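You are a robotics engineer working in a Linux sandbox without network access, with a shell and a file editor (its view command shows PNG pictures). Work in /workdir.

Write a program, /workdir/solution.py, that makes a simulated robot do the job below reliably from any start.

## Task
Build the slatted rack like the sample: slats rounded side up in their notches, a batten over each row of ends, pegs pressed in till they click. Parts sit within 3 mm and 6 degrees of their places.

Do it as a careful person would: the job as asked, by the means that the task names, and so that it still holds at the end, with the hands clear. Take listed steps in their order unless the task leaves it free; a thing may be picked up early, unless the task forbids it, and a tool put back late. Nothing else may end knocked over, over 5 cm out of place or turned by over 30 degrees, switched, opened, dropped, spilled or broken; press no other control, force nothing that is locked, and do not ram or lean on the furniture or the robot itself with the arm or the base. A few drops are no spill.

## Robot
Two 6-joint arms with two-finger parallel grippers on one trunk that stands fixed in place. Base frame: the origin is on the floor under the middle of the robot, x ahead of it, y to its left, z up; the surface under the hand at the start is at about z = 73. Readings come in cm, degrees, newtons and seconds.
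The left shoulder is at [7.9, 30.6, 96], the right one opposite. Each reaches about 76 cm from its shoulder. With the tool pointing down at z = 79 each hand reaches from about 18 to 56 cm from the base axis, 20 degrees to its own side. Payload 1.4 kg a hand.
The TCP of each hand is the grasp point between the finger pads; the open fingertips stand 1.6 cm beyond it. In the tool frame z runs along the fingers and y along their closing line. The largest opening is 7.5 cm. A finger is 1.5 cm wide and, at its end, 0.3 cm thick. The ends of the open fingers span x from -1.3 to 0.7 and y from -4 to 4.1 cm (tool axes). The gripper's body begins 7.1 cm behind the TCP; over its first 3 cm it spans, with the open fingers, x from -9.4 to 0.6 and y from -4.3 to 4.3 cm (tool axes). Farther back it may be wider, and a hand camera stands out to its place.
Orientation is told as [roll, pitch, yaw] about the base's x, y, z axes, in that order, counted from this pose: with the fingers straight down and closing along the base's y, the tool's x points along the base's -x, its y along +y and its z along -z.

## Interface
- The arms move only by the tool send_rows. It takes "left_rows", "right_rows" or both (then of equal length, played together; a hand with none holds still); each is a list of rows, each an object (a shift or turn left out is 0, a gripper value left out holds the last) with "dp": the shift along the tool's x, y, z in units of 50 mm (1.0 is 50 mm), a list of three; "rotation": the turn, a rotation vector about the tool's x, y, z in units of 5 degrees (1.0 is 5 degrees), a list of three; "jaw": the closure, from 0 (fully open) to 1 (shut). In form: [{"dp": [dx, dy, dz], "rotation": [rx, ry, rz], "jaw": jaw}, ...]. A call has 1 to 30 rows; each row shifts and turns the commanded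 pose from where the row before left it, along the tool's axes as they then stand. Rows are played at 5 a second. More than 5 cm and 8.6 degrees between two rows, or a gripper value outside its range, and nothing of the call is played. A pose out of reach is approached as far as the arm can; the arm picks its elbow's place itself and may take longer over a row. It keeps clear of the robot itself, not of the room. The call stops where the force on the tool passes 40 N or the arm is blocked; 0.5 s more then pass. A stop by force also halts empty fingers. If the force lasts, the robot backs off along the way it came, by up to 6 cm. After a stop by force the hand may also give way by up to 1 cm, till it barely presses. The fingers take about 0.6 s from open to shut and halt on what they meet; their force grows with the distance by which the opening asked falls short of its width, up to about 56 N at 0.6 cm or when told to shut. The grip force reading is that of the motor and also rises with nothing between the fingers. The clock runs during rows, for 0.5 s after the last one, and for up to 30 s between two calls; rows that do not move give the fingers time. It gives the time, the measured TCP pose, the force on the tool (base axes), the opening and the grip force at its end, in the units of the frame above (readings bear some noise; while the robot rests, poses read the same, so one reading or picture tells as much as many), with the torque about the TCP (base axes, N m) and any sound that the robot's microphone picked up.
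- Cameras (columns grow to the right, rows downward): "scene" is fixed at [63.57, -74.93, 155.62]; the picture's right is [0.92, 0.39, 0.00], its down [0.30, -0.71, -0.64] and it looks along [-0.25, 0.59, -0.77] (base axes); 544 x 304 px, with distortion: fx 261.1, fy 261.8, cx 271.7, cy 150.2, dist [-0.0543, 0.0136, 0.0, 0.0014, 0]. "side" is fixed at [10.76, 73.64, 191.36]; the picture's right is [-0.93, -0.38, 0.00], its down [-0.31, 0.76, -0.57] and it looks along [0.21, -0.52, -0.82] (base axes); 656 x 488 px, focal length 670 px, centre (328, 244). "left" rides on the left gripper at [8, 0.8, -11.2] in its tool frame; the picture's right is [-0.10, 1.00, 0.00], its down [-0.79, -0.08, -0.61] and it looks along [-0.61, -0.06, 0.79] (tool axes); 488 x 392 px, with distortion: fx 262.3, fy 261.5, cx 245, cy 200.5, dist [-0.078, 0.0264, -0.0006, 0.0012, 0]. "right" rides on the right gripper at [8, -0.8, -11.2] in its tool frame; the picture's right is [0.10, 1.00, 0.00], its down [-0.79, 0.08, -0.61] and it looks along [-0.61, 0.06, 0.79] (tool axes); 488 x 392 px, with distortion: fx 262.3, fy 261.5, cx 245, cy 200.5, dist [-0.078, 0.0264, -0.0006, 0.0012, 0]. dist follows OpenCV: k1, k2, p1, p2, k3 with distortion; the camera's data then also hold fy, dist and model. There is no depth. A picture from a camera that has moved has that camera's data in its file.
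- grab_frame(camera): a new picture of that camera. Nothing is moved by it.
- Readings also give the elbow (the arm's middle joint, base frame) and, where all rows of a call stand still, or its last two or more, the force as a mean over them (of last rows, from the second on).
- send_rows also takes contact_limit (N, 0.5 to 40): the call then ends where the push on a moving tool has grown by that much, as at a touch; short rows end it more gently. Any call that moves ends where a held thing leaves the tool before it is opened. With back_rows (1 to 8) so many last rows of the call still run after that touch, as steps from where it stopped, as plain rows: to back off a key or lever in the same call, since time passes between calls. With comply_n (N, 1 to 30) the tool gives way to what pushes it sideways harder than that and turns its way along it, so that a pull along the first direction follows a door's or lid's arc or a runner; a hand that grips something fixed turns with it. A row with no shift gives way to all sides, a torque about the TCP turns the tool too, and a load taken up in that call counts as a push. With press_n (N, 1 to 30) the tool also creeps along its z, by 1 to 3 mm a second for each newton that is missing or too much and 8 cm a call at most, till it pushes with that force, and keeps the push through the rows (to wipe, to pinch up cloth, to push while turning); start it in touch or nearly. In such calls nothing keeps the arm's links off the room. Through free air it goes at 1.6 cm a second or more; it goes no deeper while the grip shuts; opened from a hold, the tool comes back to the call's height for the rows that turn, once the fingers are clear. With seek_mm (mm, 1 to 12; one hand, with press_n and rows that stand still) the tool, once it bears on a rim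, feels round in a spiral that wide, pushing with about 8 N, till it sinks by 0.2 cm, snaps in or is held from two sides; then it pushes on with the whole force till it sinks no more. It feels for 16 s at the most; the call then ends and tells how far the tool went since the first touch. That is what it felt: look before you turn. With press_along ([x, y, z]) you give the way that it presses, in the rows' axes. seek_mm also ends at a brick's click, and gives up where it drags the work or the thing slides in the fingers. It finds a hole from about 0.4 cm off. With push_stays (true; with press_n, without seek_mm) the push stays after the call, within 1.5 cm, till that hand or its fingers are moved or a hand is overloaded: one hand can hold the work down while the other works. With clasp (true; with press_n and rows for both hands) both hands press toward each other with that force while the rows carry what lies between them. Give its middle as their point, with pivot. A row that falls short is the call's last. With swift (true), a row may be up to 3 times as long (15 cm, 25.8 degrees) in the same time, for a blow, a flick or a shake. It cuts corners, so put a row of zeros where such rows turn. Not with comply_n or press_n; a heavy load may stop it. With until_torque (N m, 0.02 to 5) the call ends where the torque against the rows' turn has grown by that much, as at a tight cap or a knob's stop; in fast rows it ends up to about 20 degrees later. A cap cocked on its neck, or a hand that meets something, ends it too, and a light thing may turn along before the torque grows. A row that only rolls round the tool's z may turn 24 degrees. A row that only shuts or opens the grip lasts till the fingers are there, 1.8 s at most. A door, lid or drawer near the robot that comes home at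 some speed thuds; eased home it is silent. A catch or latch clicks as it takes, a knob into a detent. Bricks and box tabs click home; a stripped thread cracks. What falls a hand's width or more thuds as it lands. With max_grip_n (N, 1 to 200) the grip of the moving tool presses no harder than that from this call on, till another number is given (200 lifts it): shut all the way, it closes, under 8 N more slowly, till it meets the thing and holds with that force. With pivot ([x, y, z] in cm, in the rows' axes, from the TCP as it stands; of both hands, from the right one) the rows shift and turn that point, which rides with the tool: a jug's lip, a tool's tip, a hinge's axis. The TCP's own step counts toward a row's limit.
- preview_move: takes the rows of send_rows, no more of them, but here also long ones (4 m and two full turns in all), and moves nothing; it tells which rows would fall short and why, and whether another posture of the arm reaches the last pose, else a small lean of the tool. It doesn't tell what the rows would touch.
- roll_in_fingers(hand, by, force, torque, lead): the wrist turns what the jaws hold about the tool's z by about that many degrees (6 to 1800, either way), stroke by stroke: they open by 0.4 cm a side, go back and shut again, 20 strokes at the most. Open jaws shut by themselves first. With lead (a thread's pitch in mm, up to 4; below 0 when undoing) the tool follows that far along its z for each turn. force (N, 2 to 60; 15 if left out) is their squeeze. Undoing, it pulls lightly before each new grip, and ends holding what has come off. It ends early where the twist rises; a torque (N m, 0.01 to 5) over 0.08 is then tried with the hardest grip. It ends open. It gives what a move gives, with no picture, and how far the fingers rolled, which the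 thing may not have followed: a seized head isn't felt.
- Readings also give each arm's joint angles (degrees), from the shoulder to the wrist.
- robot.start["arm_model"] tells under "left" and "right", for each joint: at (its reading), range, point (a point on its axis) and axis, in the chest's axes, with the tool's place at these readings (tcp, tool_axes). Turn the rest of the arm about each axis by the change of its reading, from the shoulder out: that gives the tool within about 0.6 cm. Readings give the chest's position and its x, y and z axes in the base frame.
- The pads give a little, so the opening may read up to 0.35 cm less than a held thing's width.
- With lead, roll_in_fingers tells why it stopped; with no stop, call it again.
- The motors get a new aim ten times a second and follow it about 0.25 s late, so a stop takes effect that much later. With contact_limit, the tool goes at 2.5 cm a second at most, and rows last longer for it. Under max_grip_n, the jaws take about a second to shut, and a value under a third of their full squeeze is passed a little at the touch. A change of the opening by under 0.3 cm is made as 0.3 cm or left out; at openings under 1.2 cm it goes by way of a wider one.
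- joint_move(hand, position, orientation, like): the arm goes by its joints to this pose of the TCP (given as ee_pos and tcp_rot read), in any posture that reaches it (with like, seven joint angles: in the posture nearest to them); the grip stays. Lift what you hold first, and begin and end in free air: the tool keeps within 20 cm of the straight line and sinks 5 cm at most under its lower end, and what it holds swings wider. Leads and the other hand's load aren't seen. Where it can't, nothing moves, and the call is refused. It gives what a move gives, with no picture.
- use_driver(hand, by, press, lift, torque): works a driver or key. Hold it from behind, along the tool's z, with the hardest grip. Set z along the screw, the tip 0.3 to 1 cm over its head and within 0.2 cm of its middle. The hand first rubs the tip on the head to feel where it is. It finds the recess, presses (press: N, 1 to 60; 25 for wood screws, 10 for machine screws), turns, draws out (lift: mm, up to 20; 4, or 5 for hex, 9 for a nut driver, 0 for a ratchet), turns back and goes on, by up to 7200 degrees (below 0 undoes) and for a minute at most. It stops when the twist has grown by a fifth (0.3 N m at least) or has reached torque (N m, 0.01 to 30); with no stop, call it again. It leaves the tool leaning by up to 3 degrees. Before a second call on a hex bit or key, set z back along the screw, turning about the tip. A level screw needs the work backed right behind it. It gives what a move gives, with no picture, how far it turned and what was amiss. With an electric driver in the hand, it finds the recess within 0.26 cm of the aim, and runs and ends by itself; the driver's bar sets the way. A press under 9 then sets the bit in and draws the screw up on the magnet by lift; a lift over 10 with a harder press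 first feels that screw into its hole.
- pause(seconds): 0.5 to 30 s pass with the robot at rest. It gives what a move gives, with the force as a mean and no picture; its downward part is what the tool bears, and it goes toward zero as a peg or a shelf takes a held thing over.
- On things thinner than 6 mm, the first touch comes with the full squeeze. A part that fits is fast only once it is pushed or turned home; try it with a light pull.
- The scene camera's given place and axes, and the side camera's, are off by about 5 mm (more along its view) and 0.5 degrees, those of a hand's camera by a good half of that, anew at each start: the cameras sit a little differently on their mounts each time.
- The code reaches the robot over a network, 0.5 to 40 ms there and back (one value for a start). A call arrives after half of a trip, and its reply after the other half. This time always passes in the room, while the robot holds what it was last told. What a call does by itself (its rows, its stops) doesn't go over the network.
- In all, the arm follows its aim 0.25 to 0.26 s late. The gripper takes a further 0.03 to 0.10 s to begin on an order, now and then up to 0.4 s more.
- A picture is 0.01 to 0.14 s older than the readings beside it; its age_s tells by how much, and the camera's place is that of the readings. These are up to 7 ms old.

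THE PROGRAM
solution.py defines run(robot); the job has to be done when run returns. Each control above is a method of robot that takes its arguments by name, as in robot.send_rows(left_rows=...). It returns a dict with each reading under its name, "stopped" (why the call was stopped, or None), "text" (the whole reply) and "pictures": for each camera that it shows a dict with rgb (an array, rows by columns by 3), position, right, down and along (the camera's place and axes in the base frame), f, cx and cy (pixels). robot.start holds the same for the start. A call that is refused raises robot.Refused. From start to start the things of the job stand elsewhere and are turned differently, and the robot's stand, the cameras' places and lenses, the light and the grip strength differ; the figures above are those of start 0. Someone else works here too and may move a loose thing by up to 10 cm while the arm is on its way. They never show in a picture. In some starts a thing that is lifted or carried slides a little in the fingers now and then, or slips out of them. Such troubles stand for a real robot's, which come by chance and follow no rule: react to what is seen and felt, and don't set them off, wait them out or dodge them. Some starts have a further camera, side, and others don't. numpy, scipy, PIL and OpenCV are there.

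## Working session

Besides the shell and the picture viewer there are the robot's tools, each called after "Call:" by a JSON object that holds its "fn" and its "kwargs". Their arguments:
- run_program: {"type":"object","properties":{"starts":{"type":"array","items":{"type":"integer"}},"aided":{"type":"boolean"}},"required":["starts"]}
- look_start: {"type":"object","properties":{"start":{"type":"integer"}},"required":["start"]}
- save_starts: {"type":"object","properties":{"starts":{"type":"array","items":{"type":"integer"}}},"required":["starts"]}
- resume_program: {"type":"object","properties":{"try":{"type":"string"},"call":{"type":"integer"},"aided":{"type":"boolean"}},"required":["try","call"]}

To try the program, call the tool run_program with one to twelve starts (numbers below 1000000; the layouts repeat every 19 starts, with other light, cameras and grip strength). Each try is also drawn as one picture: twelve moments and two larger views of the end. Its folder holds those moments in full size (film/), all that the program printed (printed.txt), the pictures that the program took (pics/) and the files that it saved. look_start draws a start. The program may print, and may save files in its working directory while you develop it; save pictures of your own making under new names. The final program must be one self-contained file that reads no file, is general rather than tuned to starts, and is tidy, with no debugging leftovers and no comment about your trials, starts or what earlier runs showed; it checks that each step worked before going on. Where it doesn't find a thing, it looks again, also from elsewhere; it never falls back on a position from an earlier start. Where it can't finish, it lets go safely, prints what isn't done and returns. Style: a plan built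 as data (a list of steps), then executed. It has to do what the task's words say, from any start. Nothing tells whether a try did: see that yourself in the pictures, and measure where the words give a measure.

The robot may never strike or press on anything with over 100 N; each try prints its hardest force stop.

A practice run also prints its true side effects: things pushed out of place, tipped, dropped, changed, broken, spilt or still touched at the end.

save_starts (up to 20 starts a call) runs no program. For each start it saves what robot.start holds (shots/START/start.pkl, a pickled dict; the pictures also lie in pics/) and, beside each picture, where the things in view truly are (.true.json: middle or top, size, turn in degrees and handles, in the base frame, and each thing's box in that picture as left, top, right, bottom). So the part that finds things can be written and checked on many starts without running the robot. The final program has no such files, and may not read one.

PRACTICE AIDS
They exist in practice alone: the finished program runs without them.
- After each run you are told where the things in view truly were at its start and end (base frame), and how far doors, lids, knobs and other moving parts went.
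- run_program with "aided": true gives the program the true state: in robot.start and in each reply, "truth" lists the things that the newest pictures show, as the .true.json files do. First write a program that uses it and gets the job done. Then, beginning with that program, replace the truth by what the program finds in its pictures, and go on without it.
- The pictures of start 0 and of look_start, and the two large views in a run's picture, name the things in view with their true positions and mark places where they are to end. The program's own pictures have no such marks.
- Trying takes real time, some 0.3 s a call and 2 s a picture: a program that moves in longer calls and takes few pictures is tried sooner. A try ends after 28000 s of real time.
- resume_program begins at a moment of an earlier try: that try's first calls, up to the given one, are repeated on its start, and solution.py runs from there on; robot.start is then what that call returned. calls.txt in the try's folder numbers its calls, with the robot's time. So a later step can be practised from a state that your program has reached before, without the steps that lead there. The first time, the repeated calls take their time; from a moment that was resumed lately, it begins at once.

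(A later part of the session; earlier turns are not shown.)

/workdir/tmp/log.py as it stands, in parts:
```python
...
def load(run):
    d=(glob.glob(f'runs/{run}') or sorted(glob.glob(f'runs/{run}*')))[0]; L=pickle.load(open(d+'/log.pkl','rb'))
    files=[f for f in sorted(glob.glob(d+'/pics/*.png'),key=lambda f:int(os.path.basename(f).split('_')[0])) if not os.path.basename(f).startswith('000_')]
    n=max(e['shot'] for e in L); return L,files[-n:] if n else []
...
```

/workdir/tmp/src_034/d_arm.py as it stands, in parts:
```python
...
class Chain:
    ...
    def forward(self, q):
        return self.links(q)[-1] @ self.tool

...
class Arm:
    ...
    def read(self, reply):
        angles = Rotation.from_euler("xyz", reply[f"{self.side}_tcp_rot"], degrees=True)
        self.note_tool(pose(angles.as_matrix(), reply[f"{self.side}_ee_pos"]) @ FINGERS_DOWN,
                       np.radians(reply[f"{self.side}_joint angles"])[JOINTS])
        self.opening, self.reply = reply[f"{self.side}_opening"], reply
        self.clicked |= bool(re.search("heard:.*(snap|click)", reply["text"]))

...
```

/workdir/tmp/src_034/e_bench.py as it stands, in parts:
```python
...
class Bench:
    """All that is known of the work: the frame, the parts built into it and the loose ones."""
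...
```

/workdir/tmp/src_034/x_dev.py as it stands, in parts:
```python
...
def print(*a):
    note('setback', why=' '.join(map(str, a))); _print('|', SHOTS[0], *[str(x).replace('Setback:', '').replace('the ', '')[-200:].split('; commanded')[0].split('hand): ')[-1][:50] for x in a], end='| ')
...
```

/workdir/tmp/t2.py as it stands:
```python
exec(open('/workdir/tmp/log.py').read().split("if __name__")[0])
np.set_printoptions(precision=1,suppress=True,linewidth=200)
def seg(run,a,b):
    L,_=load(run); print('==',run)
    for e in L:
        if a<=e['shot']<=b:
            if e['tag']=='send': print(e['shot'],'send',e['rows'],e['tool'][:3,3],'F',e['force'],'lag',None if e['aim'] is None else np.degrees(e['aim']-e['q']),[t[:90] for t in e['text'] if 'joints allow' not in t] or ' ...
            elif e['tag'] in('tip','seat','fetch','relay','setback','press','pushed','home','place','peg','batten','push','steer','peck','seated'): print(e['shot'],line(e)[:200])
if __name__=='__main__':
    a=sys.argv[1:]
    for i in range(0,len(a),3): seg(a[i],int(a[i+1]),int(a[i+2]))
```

```bash
cd /workdir && cat > tmp/t3.py <<'EOF'
exec(open('/workdir/tmp/log.py').read().split("if __name__")[0])
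np.set_printoptions(precision=2,suppress=True,linewidth=200)
class R:
    class Refused(Exception): pass
    def __init__(s,st): s.start=st
    def grab_frame(s,camera): return s.start
run,side=sys.argv[1:3]
L,_=load(run); st=L[0]['start']; b=Bench(R(st)); c={a.side:a.chain for a in b.arms}[side]
S=[e for e in L if e['tag']=='send' and e['side']==side and e['aim'] is not None and e['rows']<30 and int(sys.argv[3])<=e['shot']<=int(sys.argv[4])]
n=int(sys.argv[5])
for i in range(0,len(S),n):
    G=S[i:i+n]; d=[]
    for e in G:
        A,B=c.forward(e['aim']),c.forward(e['q']); d.append(np.r_[A[:3,3]-B[:3,3],np.degrees(e['aim']-e['q'])])
    print(G[0]['shot'],'q',np.degrees(np.median([e['q'] for e in G],0)).round(0),np.median(d,0))
EOF
python tmp/t3.py 034_start24 right 0 145 8
```

```text
0 q [ 7. 20. 97. 66. 89. -3.] [-0.06  0.1  -0.11  0.29 -0.11  0.3   0.04  0.    0.36]
12 q [  6.  19.  85.  66.  88. -11.] [ 0.06  0.   -0.04 -0.12 -0.02 -0.36  0.16  0.06  0.13]
23 q [-15.  45.  91.  23.  85. -10.] [-0.14 -0.04 -0.55 -0.03  0.67 -0.01 -0.37  0.08  0.22]
32 q [19. 44. 92. 22. 97. 18.] [ 0.27 -0.09 -0.23 -0.1   0.57 -0.39 -0.29  0.31 -0.12]
37 q [14. 46. 90. 24. 96. 16.] [-0.04 -0.11 -0.52 -0.09  0.55  0.2  -0.6   0.13  0.11]
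41 q [11. 45. 96. 22. 95. 14.] [-0.08 -0.09 -0.4  -0.23  0.55  0.33 -0.16  0.02 -0.04]
45 q [11. 45. 91. 28. 93.  7.] [-0.13  0.1  -0.23  0.07  0.48 -0.18 -0.04  0.15  0.17]
58 q [14. 49. 84. 28. 93. 10.] [ 0.01 -0.02 -0.4   0.06  0.49 -0.01 -0.18  0.39 -0.02]
62 q [ 26.  40. 102.  33.  72. -61.] [-0.05  0.15 -0.26  0.14  0.5  -0.15 -0.04 -0.03  0.09]
94 q [ 18.  65.  48.  62.  71. -71.] [-0.1   0.17 -0.29  0.03  0.08  0.36 -0.56 -0.56  0.36]
100 q [20. 54. 73. 35. 96. 19.] [-0.2  -0.23 -0.42 -0.13  0.51  0.18  0.04  0.13  0.19]
102 q [19. 55. 69. 29. 99. 17.] [-0.09 -0.24 -0.36 -0.11  0.55 -0.25  0.18  0.21 -0.14]
104 q [ 11.  66.  47.  43. 102.  23.] [-0.38  0.08  0.29  0.28 -0.69  0.41  0.43 -0.09 -0.03]
109 q [ 11.  67.  45.  40. 102.  24.] [-0.22  0.01 -0.46  0.1   0.53  0.31  0.09  0.37  0.26]
111 q [ 11.  68.  45.  40. 102.  24.] [-0.15 -0.19  0.07 -0.06 -0.77  1.06 -0.39  0.44  0.2 ]
113 q [ 11.  68.  44.  41. 103.  24.] [-0.08 -0.1  -0.03 -0.05 -0.46  0.87 -0.61  0.43  0.13]
115 q [ 11.  68.  44.  41. 103.  24.] [-0.14  0.02 -0.29  0.2  -0.07  0.75 -0.52  0.57  0.46]
117 q [ 11.  68.  44.  41. 102.  24.] [-0.18 -0.24 -0.04 -0.01 -0.64  1.44 -0.63  0.53  0.16]
119 q [ 12.  68.  46.  42. 102.  24.] [-0.25  0.04  0.11  0.18 -0.84  1.23 -0.29  0.63  0.17]
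123 q [ 38.  33. 118.  21.  75. -43.] [-0.24  0.09 -0.32  0.27  0.32  0.09 -0.23 -0.19  0.36]
127 q [ 21.  44.  86.  43.  71. -68.] [-0.18  0.   -0.12  0.05 -0.26  0.76 -0.3   0.2   0.44]
131 q [-15.  41. 105.  36. 120.  91.] [-0.3   0.09 -0.27  0.05  0.    1.01 -0.5   0.13  0.41]
134 q [ -5.  83.  33.  50.  31. 108.] [-0.12 -0.02  0.19 -0.03 -2.28  3.11 -1.63  0.05  0.25]
136 q [ -5.  84.  31.  51.  30. 108.] [-0.21 -0.09 -0.35 -0.09 -1.7   3.16 -1.71  0.31  0.2 ]
136 q [ -4.  84.  30.  52.  30. 109.] [-0.11 -0.    0.41  0.03 -2.37  3.68 -2.25  0.5   0.17]
136 q [ -5.  83.  33.  51.  30. 107.] [-0.18 -0.18 -0.22 -0.18 -1.37  3.69 -2.27  0.26  0.38]
138 q [ -5.  83.  35.  49.  30. 108.] [-0.01 -0.17  0.48 -0.14 -1.84  3.36 -1.97  0.71  0.38]
140 q [ -5.  84.  38.  44.  30. 109.] [-0.51 -0.23 -1.29 -0.09 -0.26  2.75 -0.38  1.69  0.33]
140 q [ -5.  84.  38.  43.  30. 109.] [-1.93 -0.51 -5.19 -0.02  1.34  4.55  0.55  6.17  0.06]
142 q [11. 13. 94. 66. 89.  7.] [-0.35  0.06  0.07  0.26 -0.54  0.39  0.18 -0.03  0.24]
```

```bash
cd /workdir && python tmp/t2.py 034_start15 366 371 034_start17 99 104 | cut -c1-200 | grep -v "^100 tip\|^100 send [13] "
```

```text
== 034_start15
366 send 8 [29.  35.8 98.8] F [0.6, -1.0, -0.5] lag [-0.8  0.3 -0.8  0.4 -0.5 -0.8] 
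366 place name=lay_batten near batten
366 push side=left cost=1.0 yaw=0 lean=20 point=[-6.84, 11.6, 3.63] way=[-1.0, 0.0, 0.0] length=0.55
366 send 19 [51.7  8.  81.4] F [-0.9, 0.5, 0.3] lag [ 0.3  1.1 -0.7 -0.5  0.2  0.2] 
367 send 13 [51.9  7.6 78.2] F [1.1, -0.7, 1.9] lag [ 0.2  0.9  0.1 -0.  -0.4  0. ] 
367 send 8 [51.   7.8 78.1] F [4.0, -1.3, 0.5] lag [ 0.4 -1.2  1.1 -0.5  0.4  0.3] 
367 send 8 [51.8  7.7 81. ] F [1.7, -1.8, -0.3] lag [-0.1 -0.8 -0.2  0.2 -0.   0.1] 
367 send 6 [45.7  4.1 87.9] F [2.5, -1.1, -0.5] lag [ 0.1 -1.5  0.4 -0.  -0.6 -0.7] 
368 batten miss=[[0.11, 0.1, 0.06], [0.15, 0.1, 0.06]]
368 place name=set_peg near left peg
368 send 18 [29.  36.  99.2] F [1.4, -0.1, 1.3] lag [-0.7 -0.4  0.5  0.4 -0.4 -0.6] 
368 send 14 [ 45.1 -11.8  88.1] F [-2.0, -1.4, -0.4] lag [ 0.5  0.4 -0.4 -0.5  0.4  0.6] 
369 batten miss=[[0.09, 0.11, 0.06], [0.12, 0.11, 0.08]]
369 relay side=right cost=13.97 direct=50.58 yaw=0 lean=-10 skew=0 at=[42.9, -29.99, 73.95] to=[40.0, -2.0, 74.0] heading=-60.0
369 send 13 [ 42.3 -29.6  79.3] F [-2.2, -0.7, 1.2] lag [-0.3  0.6  0.3  0.3 -0.5  0.4] 
370 send 3 [ 42.8 -30.   77.5] F [0.3, 1.6, 1.0] lag [-0.3  0.8  0.6 -1.6  0.4 -0.7] 
371 send 9 [ 42.8 -30.   77.4] F [-0.4, 0.2, 12.0] lag [-0.3  3.2  1.8 -4.5  0.7 -0.9] 
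371 send 15 [ 42.8 -30.   77.4] F [1.1, 1.2, 13.2] lag [-0.3  3.5  2.1 -4.9  1.1 -0.8] 
371 send 15 [ 42.8 -30.1  77.3] F [1.3, -0.4, 15.9] lag [ 0.2  3.8  2.4 -5.2  1.5 -0.3] 
371 send 15 [ 42.7 -30.1  77.3] F [2.2, -1.0, 16.3] lag [ 0.4  4.3  2.5 -5.3  1.5 -0.2] 
371 send 19 [ 42.7 -30.1  77.3] F [3.0, -0.3, 23.1] lag [-0.   5.9  3.4 -7.7  1.7 -0.7] 
371 send 3 [ 41.9 -30.8  74.8] F [0.9, -0.5, 0.3] lag None ['stopped in row 2 (right hand): the force on the tool passed its limit at 126 N (the readin']
371 setback why=Setback: stopped in row 2 (right hand): the force on the tool passed its limit at 126 N (the readings are from after the stop); the commanded pose is now the measured one
371 send 10 [ 28.7 -36.4  98.1] F [2.2, -0.4, 1.4] lag [-0.2 -0.6  0.2  0.7  0.1 -0.6] 
371 send 2 [29.  36.2 98.7] F [-2.6, -0.9, -1.9] lag [-0.3  0.2 -0.4  0.6 -0.2 -0.5] 
371 send 3 [ 27.2 -42.1  93.8] F [-0.4, -0.4, 1.2] lag [-0.2  0.1  0.8 -0.3 -0.2 -0.4] 
== 034_start17
99 steer miss=[[-0.49, -0.3, 2.11]]
99 send 10 [52.2 -7.7 82.1] F [-1.4, -1.2, 0.5] lag [-0.2  1.  -0.3 -0.1  0.7  0.2] 
100 steer miss=[[-0.03, 0.01, -0.11]]
100 send 6 [52.5 -7.7 80.8] F [1.2, 0.3, 1.2] lag [ 0.3  0.8  0.6 -0.6  0.6  0. ] 
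100 send 8 [52.5 -7.8 81. ] F [-3.0, -1.7, -1.0] lag [-0.4 -0.3 -0.5  0.2 -0.3  0. ] 
100 send 6 [52.6 -7.8 80.4] F [-1.2, -0.4, 2.3] lag [-0.1  1.2 -0.2 -0.   0.1  0.1] 
100 send 2 [52.6 -7.8 80.4] F [1.4, 1.1, 3.3] lag [-0.1  1.4  0.3  0.7 -1.2  0.4] 
100 send 2 [52.6 -7.8 80.3] F [1.3, 2.1, 3.9] lag [-0.   2.2  0.8  1.2 -2.2  0.2] 
100 send 2 [52.5 -7.8 80.1] F [0.7, 0.0, 6.2] lag [-0.   2.9  1.3  1.5 -3.1  0.3] 
100 send 2 [52.5 -8.  80. ] F [0.0, 0.2, 9.5] lag [-0.2  3.7  1.5  2.  -4.9  0.3] 
100 send 2 [52.6 -8.1 80.4] F [0.3, 0.8, 0.3] lag [-0.1  0.3 -0.3 -0.1 -0.4  0.2] 
100 send 2 [52.6 -7.9 80.3] F [-3.2, -3.1, 5.8] lag [-0.1  2.2  0.9  1.1 -2.2  0.2] 
100 send 2 [52.7 -7.9 80.3] F [3.0, 4.1, 6.9] lag [-0.2  2.9  1.2  1.8 -3.5  0.3] 
100 send 2 [52.7 -8.1 80.1] F [0.6, 1.2, 9.2] lag [-0.2  3.5  1.9  1.6 -4.8  0.1] 
100 send 4 [52.7 -8.1 80.6] F [-2.9, -3.0, -0.1] lag [-0.3  0.6 -0.6  0.  -0.4 -0.1] 
100 send 6 [52.8 -8.  80.9] F [1.8, 1.5, 0.4] lag [ 0.4 -1.1  0.7 -0.9 -0.3 -0.2] 
100 send 8 [52.8 -7.8 80.5] F [-0.4, 0.5, 2.2] lag [ 0.3  0.9  0.8 -1.2 -0.3 -0.3] 
100 send 2 [52.8 -7.9 80.4] F [-2.3, -2.4, 2.0] lag [ 0.   1.3  0.3  0.5 -1.3  0.1] 
100 send 2 [52.8 -7.8 80.4] F [1.2, 3.3, 6.0] lag [ 0.   2.1  1.1  0.9 -2.4  0. ] 
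100 send 2 [52.7 -7.9 80.3] F [-1.8, -0.9, 6.3] lag [-0.   2.9  1.2  1.5 -3.4 -0. ] 
100 send 6 [52.5 -7.7 80.9] F [0.5, -1.0, -0.7] lag [ 0.3 -1.1  0.6  0.3 -0.5 -0.1] 
100 send 2 [52.4 -7.7 81. ] F [2.5, 2.4, -1.3] lag [ 0.1 -0.7  0.1  0.4 -0.5  0.2] 
100 send 7 [52.4 -7.6 80.5] F [0.1, 1.2, 2.6] lag [-0.2  1.4  0.1 -0.4 -0.5  0.3] 
100 send 2 [52.4 -7.6 80.5] F [-1.9, -2.2, 2.0] lag [-0.   1.3  0.5  0.5 -1.3  0.1] 
100 send 2 [52.3 -7.6 80.4] F [-2.0, -1.7, 6.3] lag [ 0.   2.2  0.9  1.1 -2.4  0.2] 
100 send 2 [52.3 -7.6 80.3] F [-0.1, -0.2, 5.9] lag [-0.   2.8  1.6  1.1 -3.4 -0.1] 
100 send 2 [52.3 -7.7 80.1] F [1.5, 2.0, 13.3] lag [-0.1  4.7  2.7  2.  -6.9  0.3] 
100 send 6 [52.6 -8.1 80.6] F [1.9, 2.8, 0.6] lag [-0.4 -1.1  0.2 -0.3 -0.5 -0.1] 
100 send 8 [52.6 -8.1 80.5] F [-0.1, 0.7, 3.3] lag [-0.3  1.   0.8 -1.4 -0.4 -0.1] 
100 send 2 [52.5 -8.1 80.4] F [-3.3, -0.5, 4.4] lag [ 0.   1.4  0.3  0.7 -1.3  0.5] 
100 send 2 [52.5 -8.1 80.4] F [0.0, 0.0, 5.0] lag [-0.1  2.3  0.8  1.1 -2.4  0.2] 
100 send 2 [52.5 -8.1 80.3] F [1.4, 2.4, 7.7] lag [ 0.   2.9  1.4  1.6 -3.5  0.3] 
100 send 2 [52.3 -8.1 79.9] F [0.0, 1.7, 11.3] lag [-0.1  4.8  2.2  2.5 -6.8  0.3] 
100 send 4 [52.5 -7.8 80.7] F [1.4, 1.9, 0.8] lag [ 0.4  0.7 -0.4 -0.1  0.4  0.2] 
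100 send 5 [52.6 -7.6 80.8] F [3.2, 1.7, -0.3] lag [ 0.2 -0.8 -0.1 -0.1 -0.5 -0.3] 
100 send 7 [52.6 -7.7 80.5] F [-1.0, 0.3, 1.9] lag [ 0.   1.3 -0.5  0.  -0.6  0.1] 
100 send 2 [52.6 -7.7 80.5] F [-1.3, -1.0, 1.7] lag [-0.   1.2  0.4  0.6 -1.5  0.1] 
100 send 2 [52.6 -7.7 80.3] F [1.5, 0.3, 5.4] lag [ 0.   1.9  1.   1.1 -2.5 -0. ] 
100 send 2 [52.6 -7.7 80.2] F [2.0, 1.2, 5.7] lag [-0.   2.9  1.   1.8 -3.7  0. ] 
100 send 2 [52.7 -8.  80.3] F [-1.2, -1.4, 0.0] lag [ 0.1  0.3  0.  -0.3 -0.8  0.1] 
100 send 9 [52.2 -8.  80.7] F [0.4, 1.9, -1.7] lag [-0.3 -0.9 -0.8  0.6 -0.2  0.6] 
100 send 8 [52.3 -8.  80.3] F [-4.7, -2.2, 1.3] lag [-0.1  1.1 -0.2 -0.2  0.6  0.3] 
100 send 2 [52.3 -8.  80.3] F [-0.1, 0.9, 2.7] lag [ 0.   1.   0.8  0.3 -1.4 -0. ] 
100 send 2 [52.3 -8.  80.2] F [1.3, 1.4, 5.1] lag [ 0.   2.1  0.7  1.4 -2.4  0.2] 
100 send 2 [52.3 -7.9 80.1] F [1.4, 1.5, 7.5] lag [ 0.1  2.8  1.4  1.4 -3.3  0. ] 
100 send 2 [51.8 -8.  79.2] F [1.3, 1.6, 26.4] lag [  0.1   9.9   4.9   4.5 -13.7   0.3] 
100 send 2 [52.1 -8.  79.6] F [-0.9, 0.5, 14.4] lag [-0.1  5.7  2.6  2.8 -8.1 -0. ] 
100 send 15 [52.3 -8.  82.5] F [0.2, -0.4, -1.3] lag [ 0.  -1.  -0.8  0.5 -0.   0.1] 
100 send 30 [33.1  0.6 88.2] F [-0.3, -0.8, 0.0] lag [ 0.7 -0.7  0.  -0.1 -0.5 -0.7] 
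100 send 2 [32.9  0.8 88.3] F [1.8, 1.8, -0.7] lag [ 0.5 -0.5  0.  -0.  -0.2 -0.2] 
101 batten miss=[[-0.06, 0.02, -0.01], [0.8, 0.01, -0.01]]
101 send 30 [51.9 -8.  84.1] F [-1.9, -1.1, 0.4] lag [-0.3  1.5 -2.   1.2  1.1  1.2] 
101 send 2 [52.1 -8.1 84.2] F [-1.5, -0.9, 0.6] lag [-0.1  1.1 -1.   0.6  0.8  0.8] 
102 steer miss=[[-0.03, -0.29, 2.09]]
102 send 10 [52.3 -7.7 82.2] F [-1.3, -1.4, 0.8] lag [ 0.4  1.3 -1.   0.3  0.7  0.7] 
102 send 4 [52.2 -7.8 82. ] F [-1.7, -1.7, 0.7] lag [-0.2  1.3 -1.3  1.1 -0.2  0.5] 
103 steer miss=[[0.1, 0.06, -0.07]]
103 send 5 [52.2 -7.8 82. ] F [0.2, 0.2, -0.3] lag [ 0.5 -0.5 -0.3  0.6  0.7  0.1] 
103 send 11 [52.1 -7.7 80.5] F [-0.4, -0.5, 0.9] lag [ 0.3  1.   0.3 -0.4  0.2  0.4] 
103 tip at=[-0.14, -0.08, -0.9] F=[-0.4, -0.5, 0.9]
103 send 7 [52.3 -7.7 80.6] F [3.9, 5.1, -0.1] lag [-0.2 -0.5 -0.4  0.8 -0.1  0.3] 
103 send 7 [52.2 -7.9 80.2] F [-3.1, -1.7, 2.4] lag [-0.   1.6 -0.4 -0.1  0.7  0.5] 
103 send 2 [52.2 -7.9 80.2] F [-2.5, -1.9, 3.6] lag [ 0.1  1.5  0.2  1.1 -1.1  0.3] 
103 tip at=[-0.05, 0.07, -1.22] F=[-2.5, -1.9, 3.6]
103 send 2 [52.2 -7.9 80.2] F [0.5, 0.9, 5.4] lag [ 0.1  2.4  0.7  1.4 -2.2  0.2] 
103 tip at=[-0.08, 0.07, -1.26] F=[0.5, 0.9, 5.4]
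103 send 2 [52.2 -7.8 80. ] F [0.9, 1.8, 6.8] lag [ 0.1  3.2  0.9  2.1 -3.1  0.2] 
103 tip at=[-0.13, 0.02, -1.38] F=[0.9, 1.8, 6.8]
103 send 3 [52.1 -7.8 79.9] F [1.4, 2.5, 9.4] lag [ 0.   4.3  1.4  2.6 -4.8  0.2] 
103 send 1 [52.  -7.8 79.9] F [-0.1, 1.2, 8.3] lag [-0.1  4.3  1.2  2.7 -5.1  0.2] 
103 tip at=[-0.25, 0.01, -1.54] F=[-0.1, 1.2, 8.3]
103 send 3 [52.  -7.8 79.8] F [0.8, 0.7, 10.7] lag [ 0.2  5.3  2.   3.  -6.3  0.3] 
103 send 1 [52.  -7.7 79.7] F [1.1, 0.6, 12.1] lag [-0.   5.1  2.2  2.8 -6.6  0.2] 
103 tip at=[-0.32, -0.04, -1.71] F=[1.1, 0.6, 12.1]
103 send 3 [51.9 -7.7 79.6] F [-1.1, -1.7, 15.9] lag [ 0.1  6.3  2.6  3.2 -8.1  0.3] 
103 send 1 [52.  -7.7 79.5] F [0.3, 2.2, 16.1] lag [ 0.   6.1  2.9  3.2 -8.3  0.3] 
103 tip at=[-0.32, -0.05, -1.87] F=[0.3, 2.2, 16.1]
103 send 3 [51.9 -7.7 79.6] F [-1.5, -1.4, 13.5] lag [ 0.2  3.8  1.3  1.9 -4.3  0.1] 
103 send 3 [52.  -7.7 79.7] F [-2.3, -1.6, 10.4] lag [ 0.1  3.9  1.3  1.9 -4.5  0.2] 
103 send 2 [52.  -7.7 79.7] F [-0.5, -0.5, 8.9] lag [ 0.   4.   1.1  2.2 -4.5  0.3] 
103 send 3 [52.1 -7.7 79.8] F [1.3, 2.1, 7.3] lag [ 0.2  0.3 -0.3  0.2  0.1  0.1] 
103 send 3 [52.1 -7.7 79.9] F [-1.3, -1.0, 3.7] lag [ 0.1  0.4 -0.4  0.3 -0.2  0.1] 
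103 send 3 [52.2 -7.7 80.1] F [1.8, 0.7, 1.8] lag [ 0.1  0.5 -0.3  0.3 -0.4  0.2] 
103 send 2 [52.2 -7.7 80.1] F [-0.4, 0.3, 0.1] lag [ 0.1  0.4 -0.3  0.2 -0.4  0.2] 
103 tip at=[-0.04, 0.0, -1.33] F=[-0.4, 0.3, 0.1]
103 send 6 [52.3 -7.8 80.6] F [2.2, 4.3, -1.1] lag [-0.2 -0.8 -0.4  0.6 -0.3  0.3] 
103 send 8 [52.2 -7.9 80.2] F [-0.6, 1.1, 2.0] lag [ 0.1  1.3  0.1 -0.5 -0.2 -0.2] 
103 send 2 [52.2 -7.9 80.1] F [-0.4, -0.4, 3.7] lag [ 0.1  1.6  0.   1.2 -1.2  0.4] 
103 tip at=[-0.09, 0.1, -1.3] F=[-0.4, -0.4, 3.7]
103 send 2 [52.2 -7.9 80. ] F [0.2, 1.0, 4.2] lag [ 0.   2.4  0.7  1.5 -2.2  0.2] 
103 tip at=[-0.12, 0.11, -1.39] F=[0.2, 1.0, 4.2]
103 send 2 [52.1 -7.9 80. ] F [1.7, 2.7, 6.5] lag [ 0.   3.3  0.9  1.9 -3.1  0.2] 
103 tip at=[-0.16, 0.08, -1.45] F=[1.7, 2.7, 6.5]
103 send 3 [52.  -7.9 79.8] F [-2.9, -1.4, 9.5] lag [ 0.2  4.2  1.4  2.4 -4.8  0.2] 
103 send 1 [52.1 -7.8 79.8] F [1.9, 1.3, 10.1] lag [ 0.1  4.2  1.6  2.4 -4.8  0.2] 
103 tip at=[-0.21, 0.05, -1.61] F=[1.9, 1.3, 10.1]
103 send 3 [52.  -7.9 79.7] F [-1.7, -0.5, 11.6] lag [ 0.1  5.3  2.1  2.6 -6.4  0.2] 
103 send 1 [52.1 -7.9 79.7] F [2.0, 2.6, 14.0] lag [ 0.1  5.4  1.8  3.1 -6.4  0.3] 
103 tip at=[-0.25, 0.08, -1.76] F=[2.0, 2.6, 14.0]
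103 send 3 [51.9 -7.8 79.5] F [-1.0, -1.5, 15.6] lag [-0.   6.1  3.1  2.6 -7.9  0.1] 
103 send 1 [52.  -7.8 79.6] F [-1.2, 1.3, 14.8] lag [ 0.   6.2  2.9  2.8 -8.   0.1] 
103 tip at=[-0.36, 0.04, -1.87] F=[-1.2, 1.3, 14.8]
103 send 3 [52.  -7.9 79.6] F [-2.7, -0.3, 13.6] lag [ 0.1  3.7  1.4  1.9 -4.3  0.2] 
103 send 3 [52.1 -7.9 79.7] F [-2.1, -2.3, 9.8] lag [ 0.2  3.7  1.6  1.7 -4.5  0.2] 
103 send 2 [52.1 -7.8 79.7] F [0.6, 1.0, 9.8] lag [ 0.2  3.7  1.6  1.9 -4.5  0.2] 
103 send 3 [52.1 -7.9 79.7] F [0.2, -0.8, 3.8] lag [ 0.   0.4 -0.8  0.6  0.   0.2] 
103 send 3 [52.2 -7.9 79.6] F [-1.4, -1.3, 3.5] lag [ 0.   0.3 -0.8  0.7  0.   0.2] 
103 send 3 [52.2 -7.8 79.8] F [1.4, 2.2, 2.4] lag [-0.1  0.3 -0.4  0.4  0.   0.2] 
103 send 2 [52.2 -7.8 79.8] F [0.7, 0.5, 1.8] lag [ 0.   0.1 -0.1  0.1 -0.   0.1] 
103 tip at=[-0.13, 0.02, -1.64] F=[0.7, 0.5, 1.8]
103 home clicked=False error=[1.16, -0.12, -0.08] tool=[0.79, 0.12, 0.85]
103 tip at=[-0.13, 0.02, -1.64] F=[0.7, 0.5, 1.8]
103 send 3 [52.2 -7.8 79.8] F [-0.6, -0.2, 0.8] lag [-0.   0.1 -0.1  0.  -0.   0. ] 
103 send 8 [52.1 -7.8 84. ] F [0.1, -0.4, -0.4] lag [ 0.1 -0.8 -1.2  0.9  0.2  0.3] 
104 peg miss=[0.06, -0.01, 1.12]
104 place name=lay_batten far batten
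104 setback why=Setback: the far batten is out of reach
104 send 19 [ 29.2 -36.1  99.3] F [1.5, 0.1, 0.1] lag [-0.2 -0.8  0.8  0.3 -0.4 -0.5] 
104 send 2 [28.8 36.1 98.8] F [-0.3, -1.2, 0.4] lag [-0.3  0.4  0.5 -0.7  0.1 -0.3] 
104 send 3 [ 27.1 -42.2  94.9] F [-0.8, 1.1, 0.4] lag [-0.1  0.1  0.7 -0.1  0.3  0.1] 
```

View /workdir/runs/034_start15/film.png

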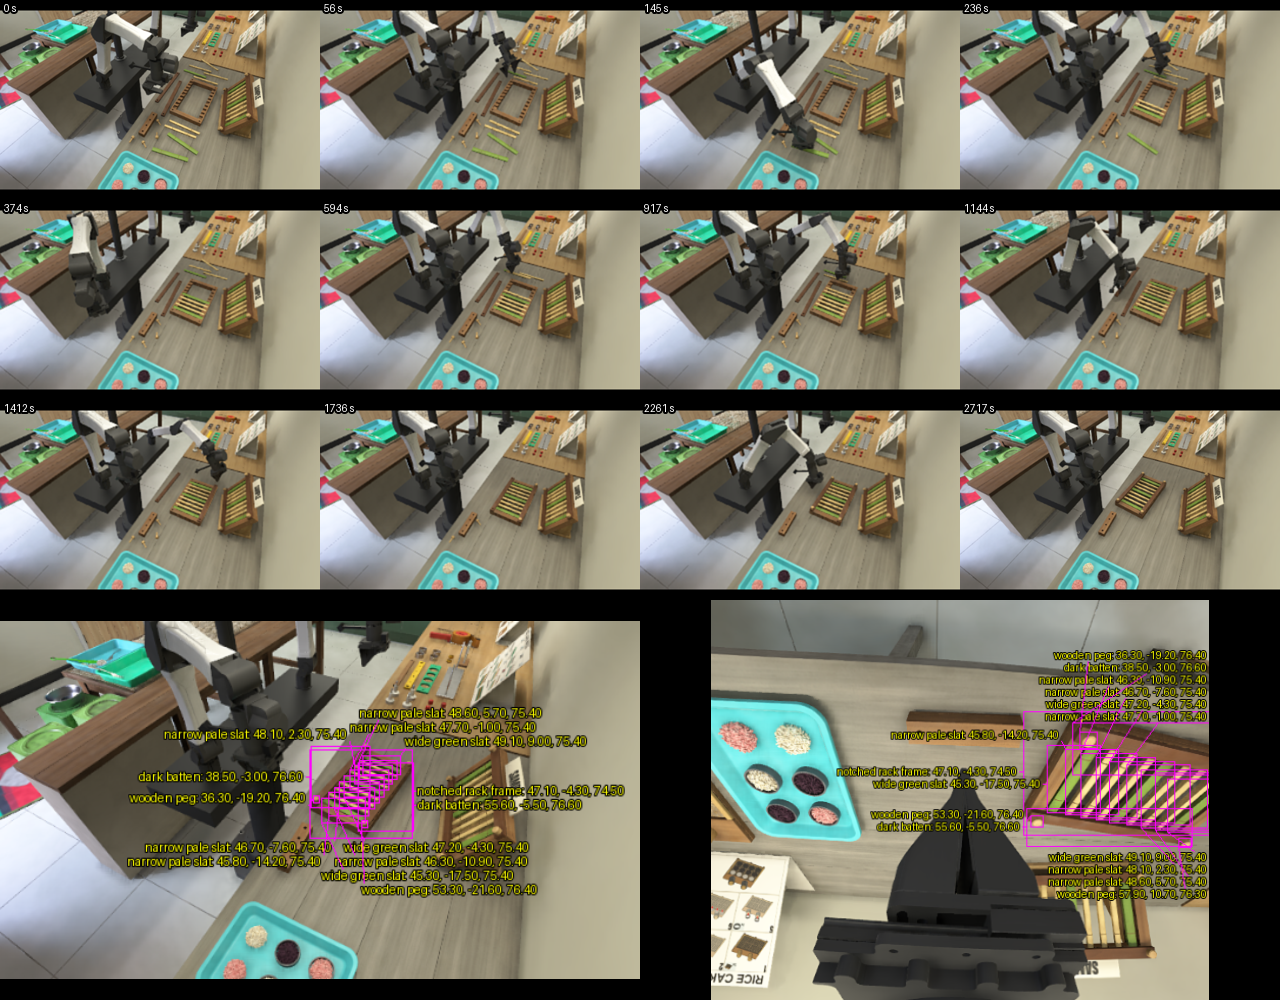

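```bash
cd /workdir; wc -l src/*.py; cat src/a_base.py src/b_shapes.py
```

```text
   74 src/a_base.py
  140 src/b_shapes.py
  297 src/c_vision.py
  274 src/d_arm.py
  377 src/e_bench.py
  611 src/f_steps.py
  104 src/g_plan.py
   61 src/x_dev.py
 1938 total
"""Builds the slatted rack: nine slats, two battens, four pegs.

Lengths are in cm. A pose is a 4 x 4 matrix. The hand cameras find every part by fitting
its drawing to the edges in a picture, and steer it to its place relative to the frame.
"""
import itertools
import re

import cv2
import numpy as np
from scipy.optimize import least_squares
from scipy.spatial import ConvexHull
from scipy.spatial.transform import Rotation

norm = np.linalg.norm


class Setback(Exception):
    """A step did not work out; it may be tried again."""


# ---------------------------------------------------------------- poses

def pose(rotation=np.eye(3), position=(0, 0, 0)):
    matrix = np.eye(4)
    matrix[:3, :3], matrix[:3, 3] = rotation, position
    return matrix


def shift(x=0.0, y=0.0, z=0.0):
    return pose(position=(x, y, z))


def twist(vector):
    """The pose for a shift (first three numbers) and a rotation vector (last three)."""
    return pose(cv2.Rodrigues(np.array(vector[3:], float))[0], vector[:3])


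def turn(axis, degrees):
    return twist(np.radians(degrees) * np.eye(6)[3 + "xyz".index(axis)])


def untwist(matrix):
    return np.r_[matrix[:3, 3], Rotation.from_matrix(matrix[:3, :3]).as_rotvec()]


def inverse(matrix):
    return pose(matrix[:3, :3].T, -matrix[:3, :3].T @ matrix[:3, 3])


def apply(matrix, points):
    return np.asarray(points, float) @ matrix[:3, :3].T + matrix[:3, 3]


def squared_up(rotation):
    left, _, right = np.linalg.svd(rotation)
    return left @ right


def heading(matrix):
    return np.degrees(np.arctan2(matrix[1, 0], matrix[0, 0]))


def blend(start, end, share):
    return start @ twist(untwist(inverse(start) @ end) * share)


FINGERS_DOWN = pose(np.diag([-1.0, 1.0, -1.0]))


def hand_pose(position, yaw=0.0, lean=0.0, roll=0.0):
    """A tool pose; with a positive lean the fingers point ahead and the camera sinks."""
    return shift(*position) @ turn("z", yaw) @ turn("y", -lean) @ turn("x", roll) @ FINGERS_DOWN


# ---------------------------------------------------------------- drawings of the parts

class Shape:
    """Convex solids of one colour, with points along their edges and holes (x, y, z, radius)."""

    def __init__(self, solids, colour, holes=(), gap=0.5):
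        self.colour, self.holes = np.log(colour), holes
        self.solids, self.corners = solids, np.vstack(solids)
        faces, points, tangents = [], [], []
        for corners in map(np.array, solids):
            hull = ConvexHull(corners)
            faces.append(np.unique(hull.equations.round(6), axis=0))
            for i, triangle in enumerate(hull.simplices):
                for k, j in enumerate(hull.neighbors[i]):
                    if i < j and norm(hull.equations[i] - hull.equations[j]) > 1e-4:
                        a, b = corners[np.delete(triangle, k)]
                        count = int(norm(b - a) / gap + 0.7)
                        points += [a + (b - a) * (n + 0.5) / count for n in range(count)]
                        tangents += [(b - a) / norm(b - a)] * count
        for (x, y, z, radius), angle in itertools.product(holes, np.arange(16) * np.pi / 8):
            points.append((x + radius * np.cos(angle), y + radius * np.sin(angle), z))
            tangents.append((-np.sin(angle), np.cos(angle), 0))
        self.points, self.tangents = np.array(points), np.array(tangents)
        self.faces = faces
        self.bounds = np.array([(np.min(solid, 0), np.max(solid, 0)) for solid in solids])

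    def cast(self, origin, rays):
        """How far each ray goes to the shape, the normal there, and whether it is in a hole."""
        depth, normal = np.full(len(rays), np.inf), np.zeros((len(rays), 3))
        slabs = (self.bounds - origin).astype(np.float32)[..., None] / rays.T.astype(np.float32)
        near, far = slabs.min(1).max(1), slabs.max(1).min(1)
        for faces, passing in zip(self.faces, (near <= far) & (far > 0)):
            i = np.flatnonzero(passing)
            if len(i):
                slope = rays[i] @ faces[:, :3].T
                reach = -(faces[:, :3] @ origin + faces[:, 3]) / slope
                entries = np.where(slope < 0, reach, -np.inf)
                entry, leave = entries.max(1), np.where(slope > 0, reach, np.inf).min(1)
                hit = (0 < entry) & (entry < leave) & (entry < depth[i])
                depth[i[hit]], normal[i[hit]] = entry[hit], faces[entries[hit].argmax(1), :3]
        spot = origin + np.minimum(depth, 1e3)[:, None] * rays
        hollow = np.zeros(len(rays), bool)
        for x, y, z, radius in self.holes:
            hollow |= (norm(spot[:, :2] - (x, y), axis=1) < radius) & (abs(spot[:, 2] - z) < 0.01)
        return depth, normal, hollow


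def box(xs, ys, zs):
    return np.array(list(itertools.product(xs, ys, zs)), float)


def turned(*profile):
    """A solid turned about x from (x, radius) pairs."""
    angles = np.arange(20) * np.pi / 10
    return np.array([(x, r * np.cos(a), r * np.sin(a)) for x, r in profile for a in angles])


TABLE_COLOUR, HOLE_COLOUR = np.log((140, 135, 120)), np.log((35, 24, 16))
FRAME_HALF, FRAME_TOP, NOTCH_FLOOR, NOTCH_PITCH = (10.0, 17.6), 3.0, 1.75, 3.359
HOLE_X, HOLE_Y = 8.6, 16.32
SLAT_HALF, SLAT_TOP, BATTEN_HALF, BATTEN_TOP = 9.3, 1.2, 17.6, 1.1
PEG_HEAD, PEG_TIP, PEG_RADIUS, PEG_RESTS = 0.7, 3.5, 0.9, (0, 12.5)
WIDTH = {"green slat": 2.0, "pale slat": 1.3, "batten": 2.4, "peg": 2 * PEG_RADIUS}
PATTERN = (["green slat"] + ["pale slat"] * 3) * 2 + ["green slat"]
NOTCH_Y = (np.arange(len(PATTERN)) - len(PATTERN) // 2) * NOTCH_PITCH


def frame_shape():
    (half_x, half_y), rail, wall, bar = FRAME_HALF, 7.2, 9.425, 15.05
    halves = np.array([WIDTH[kind] / 2 + 0.07 for kind in PATTERN])
    solids = []
    for s in (-1, 1):
        solids.append(box((-half_x, half_x), (s * bar, s * half_y), (0, FRAME_TOP)))
        solids.append(box((s * rail, s * half_x), (-bar, bar), (0, NOTCH_FLOOR)))
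        solids.append(box((s * wall, s * half_x), (-bar, bar), (NOTCH_FLOOR, FRAME_TOP)))
        for tooth in zip(np.r_[-bar, NOTCH_Y + halves], np.r_[NOTCH_Y - halves, bar]):
            crown = tooth + np.array([0.12, -0.12]) * (np.abs(tooth) < bar)
            solids.append(np.vstack([box((s * rail, s * wall), tooth, (NOTCH_FLOOR, FRAME_TOP - 0.18)),
                                     box((s * rail, s * wall), crown, [FRAME_TOP])]))
    holes = [(x, y, FRAME_TOP, 0.45) for x in (-HOLE_X, HOLE_X) for y in (-HOLE_Y, HOLE_Y)]
    return Shape(solids, (150, 105, 68), holes, gap=0.7)


def slat_shape(width, colour, side=0.85):
    across = np.linspace(-1, 1, 7)
    outline = [(-1, 0), (1, 0)] + list(zip(across, SLAT_TOP - (SLAT_TOP - side) * across ** 2))
    corners = [(x, y * width / 2, z) for x in (-SLAT_HALF, SLAT_HALF) for y, z in outline]
    return Shape([corners], colour, gap=0.3)


def batten_shape(hole=0.48):
    half = WIDTH["batten"] / 2
    solid = box((-BATTEN_HALF, BATTEN_HALF), (-half, half), (0, BATTEN_TOP))
    return Shape([solid], (130, 88, 65), [(x, 0, BATTEN_TOP, hole) for x in (-HOLE_Y, HOLE_Y)], 0.4)


def peg_shape(top=0.7, chamfer=0.3, under=PEG_HEAD, shank=0.37, taper=0.4, tip=0.22):
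    head = turned((-PEG_HEAD, top), (chamfer - PEG_HEAD, PEG_RADIUS), (under, PEG_RADIUS))
    stem = turned((under, shank), (PEG_TIP - taper, shank), (PEG_TIP, tip))
    return Shape([head, stem], (190, 150, 95), gap=0.15)


SHAPES = {"frame": frame_shape(), "batten": batten_shape(), "peg": peg_shape(),
          "green slat": slat_shape(WIDTH["green slat"], (120, 150, 55)),
          "pale slat": slat_shape(WIDTH["pale slat"], (215, 195, 130))}


def finger_solids(opening, sections):
    """Both fingers, from their cross sections (z, far x, near x, inner y, outer y)."""
    rings = [box(xs, ys, [z]) for z, xs, ys in ((s[0], s[1:3], s[3:]) for s in sections)]
    pieces = [np.vstack(pair) + (0, opening / 2, 0) for pair in zip(rings, rings[1:])]
    return pieces + [piece * (1, -1, 1) for piece in pieces]


def fingertips_shape():
    shape = Shape(finger_solids(FULL_OPENING, FINGER[:3]), (45, 45, 43), gap=0.2)
    low = shape.points[:, 2] > -2.2
    shape.points, shape.tangents = shape.points[low], shape.tangents[low]
    return shape


FULL_OPENING = 7.5
FINGER = [(1.6, -0.62, 0.6, 0, 0.27), (-1.14, -2.67, 0.67, 0, 0.69), (-3.5, -4.56, 0.62, 0.13, 1.7),
          (-4.8, -5.6, 0.6, 0.2, 2.35), (-6.4, -7, 0.6, 0.3, 2.5)]
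PALM = box((-9.4, 0.6), (-4.4, 4.4), (-10.1, -6.4))
SHAPES["fingertips"] = fingertips_shape()


class Thing:
    """A part of some kind at some pose; score tells how well its edges were found."""

    def __init__(self, kind, where, score=0.0, certainty=None):
        self.kind, self.pose, self.score, self.certainty = kind, where, score, certainty
        self.shape = SHAPES[kind]

    @property
    def centre(self):
        return self.pose[:3, 3]
```

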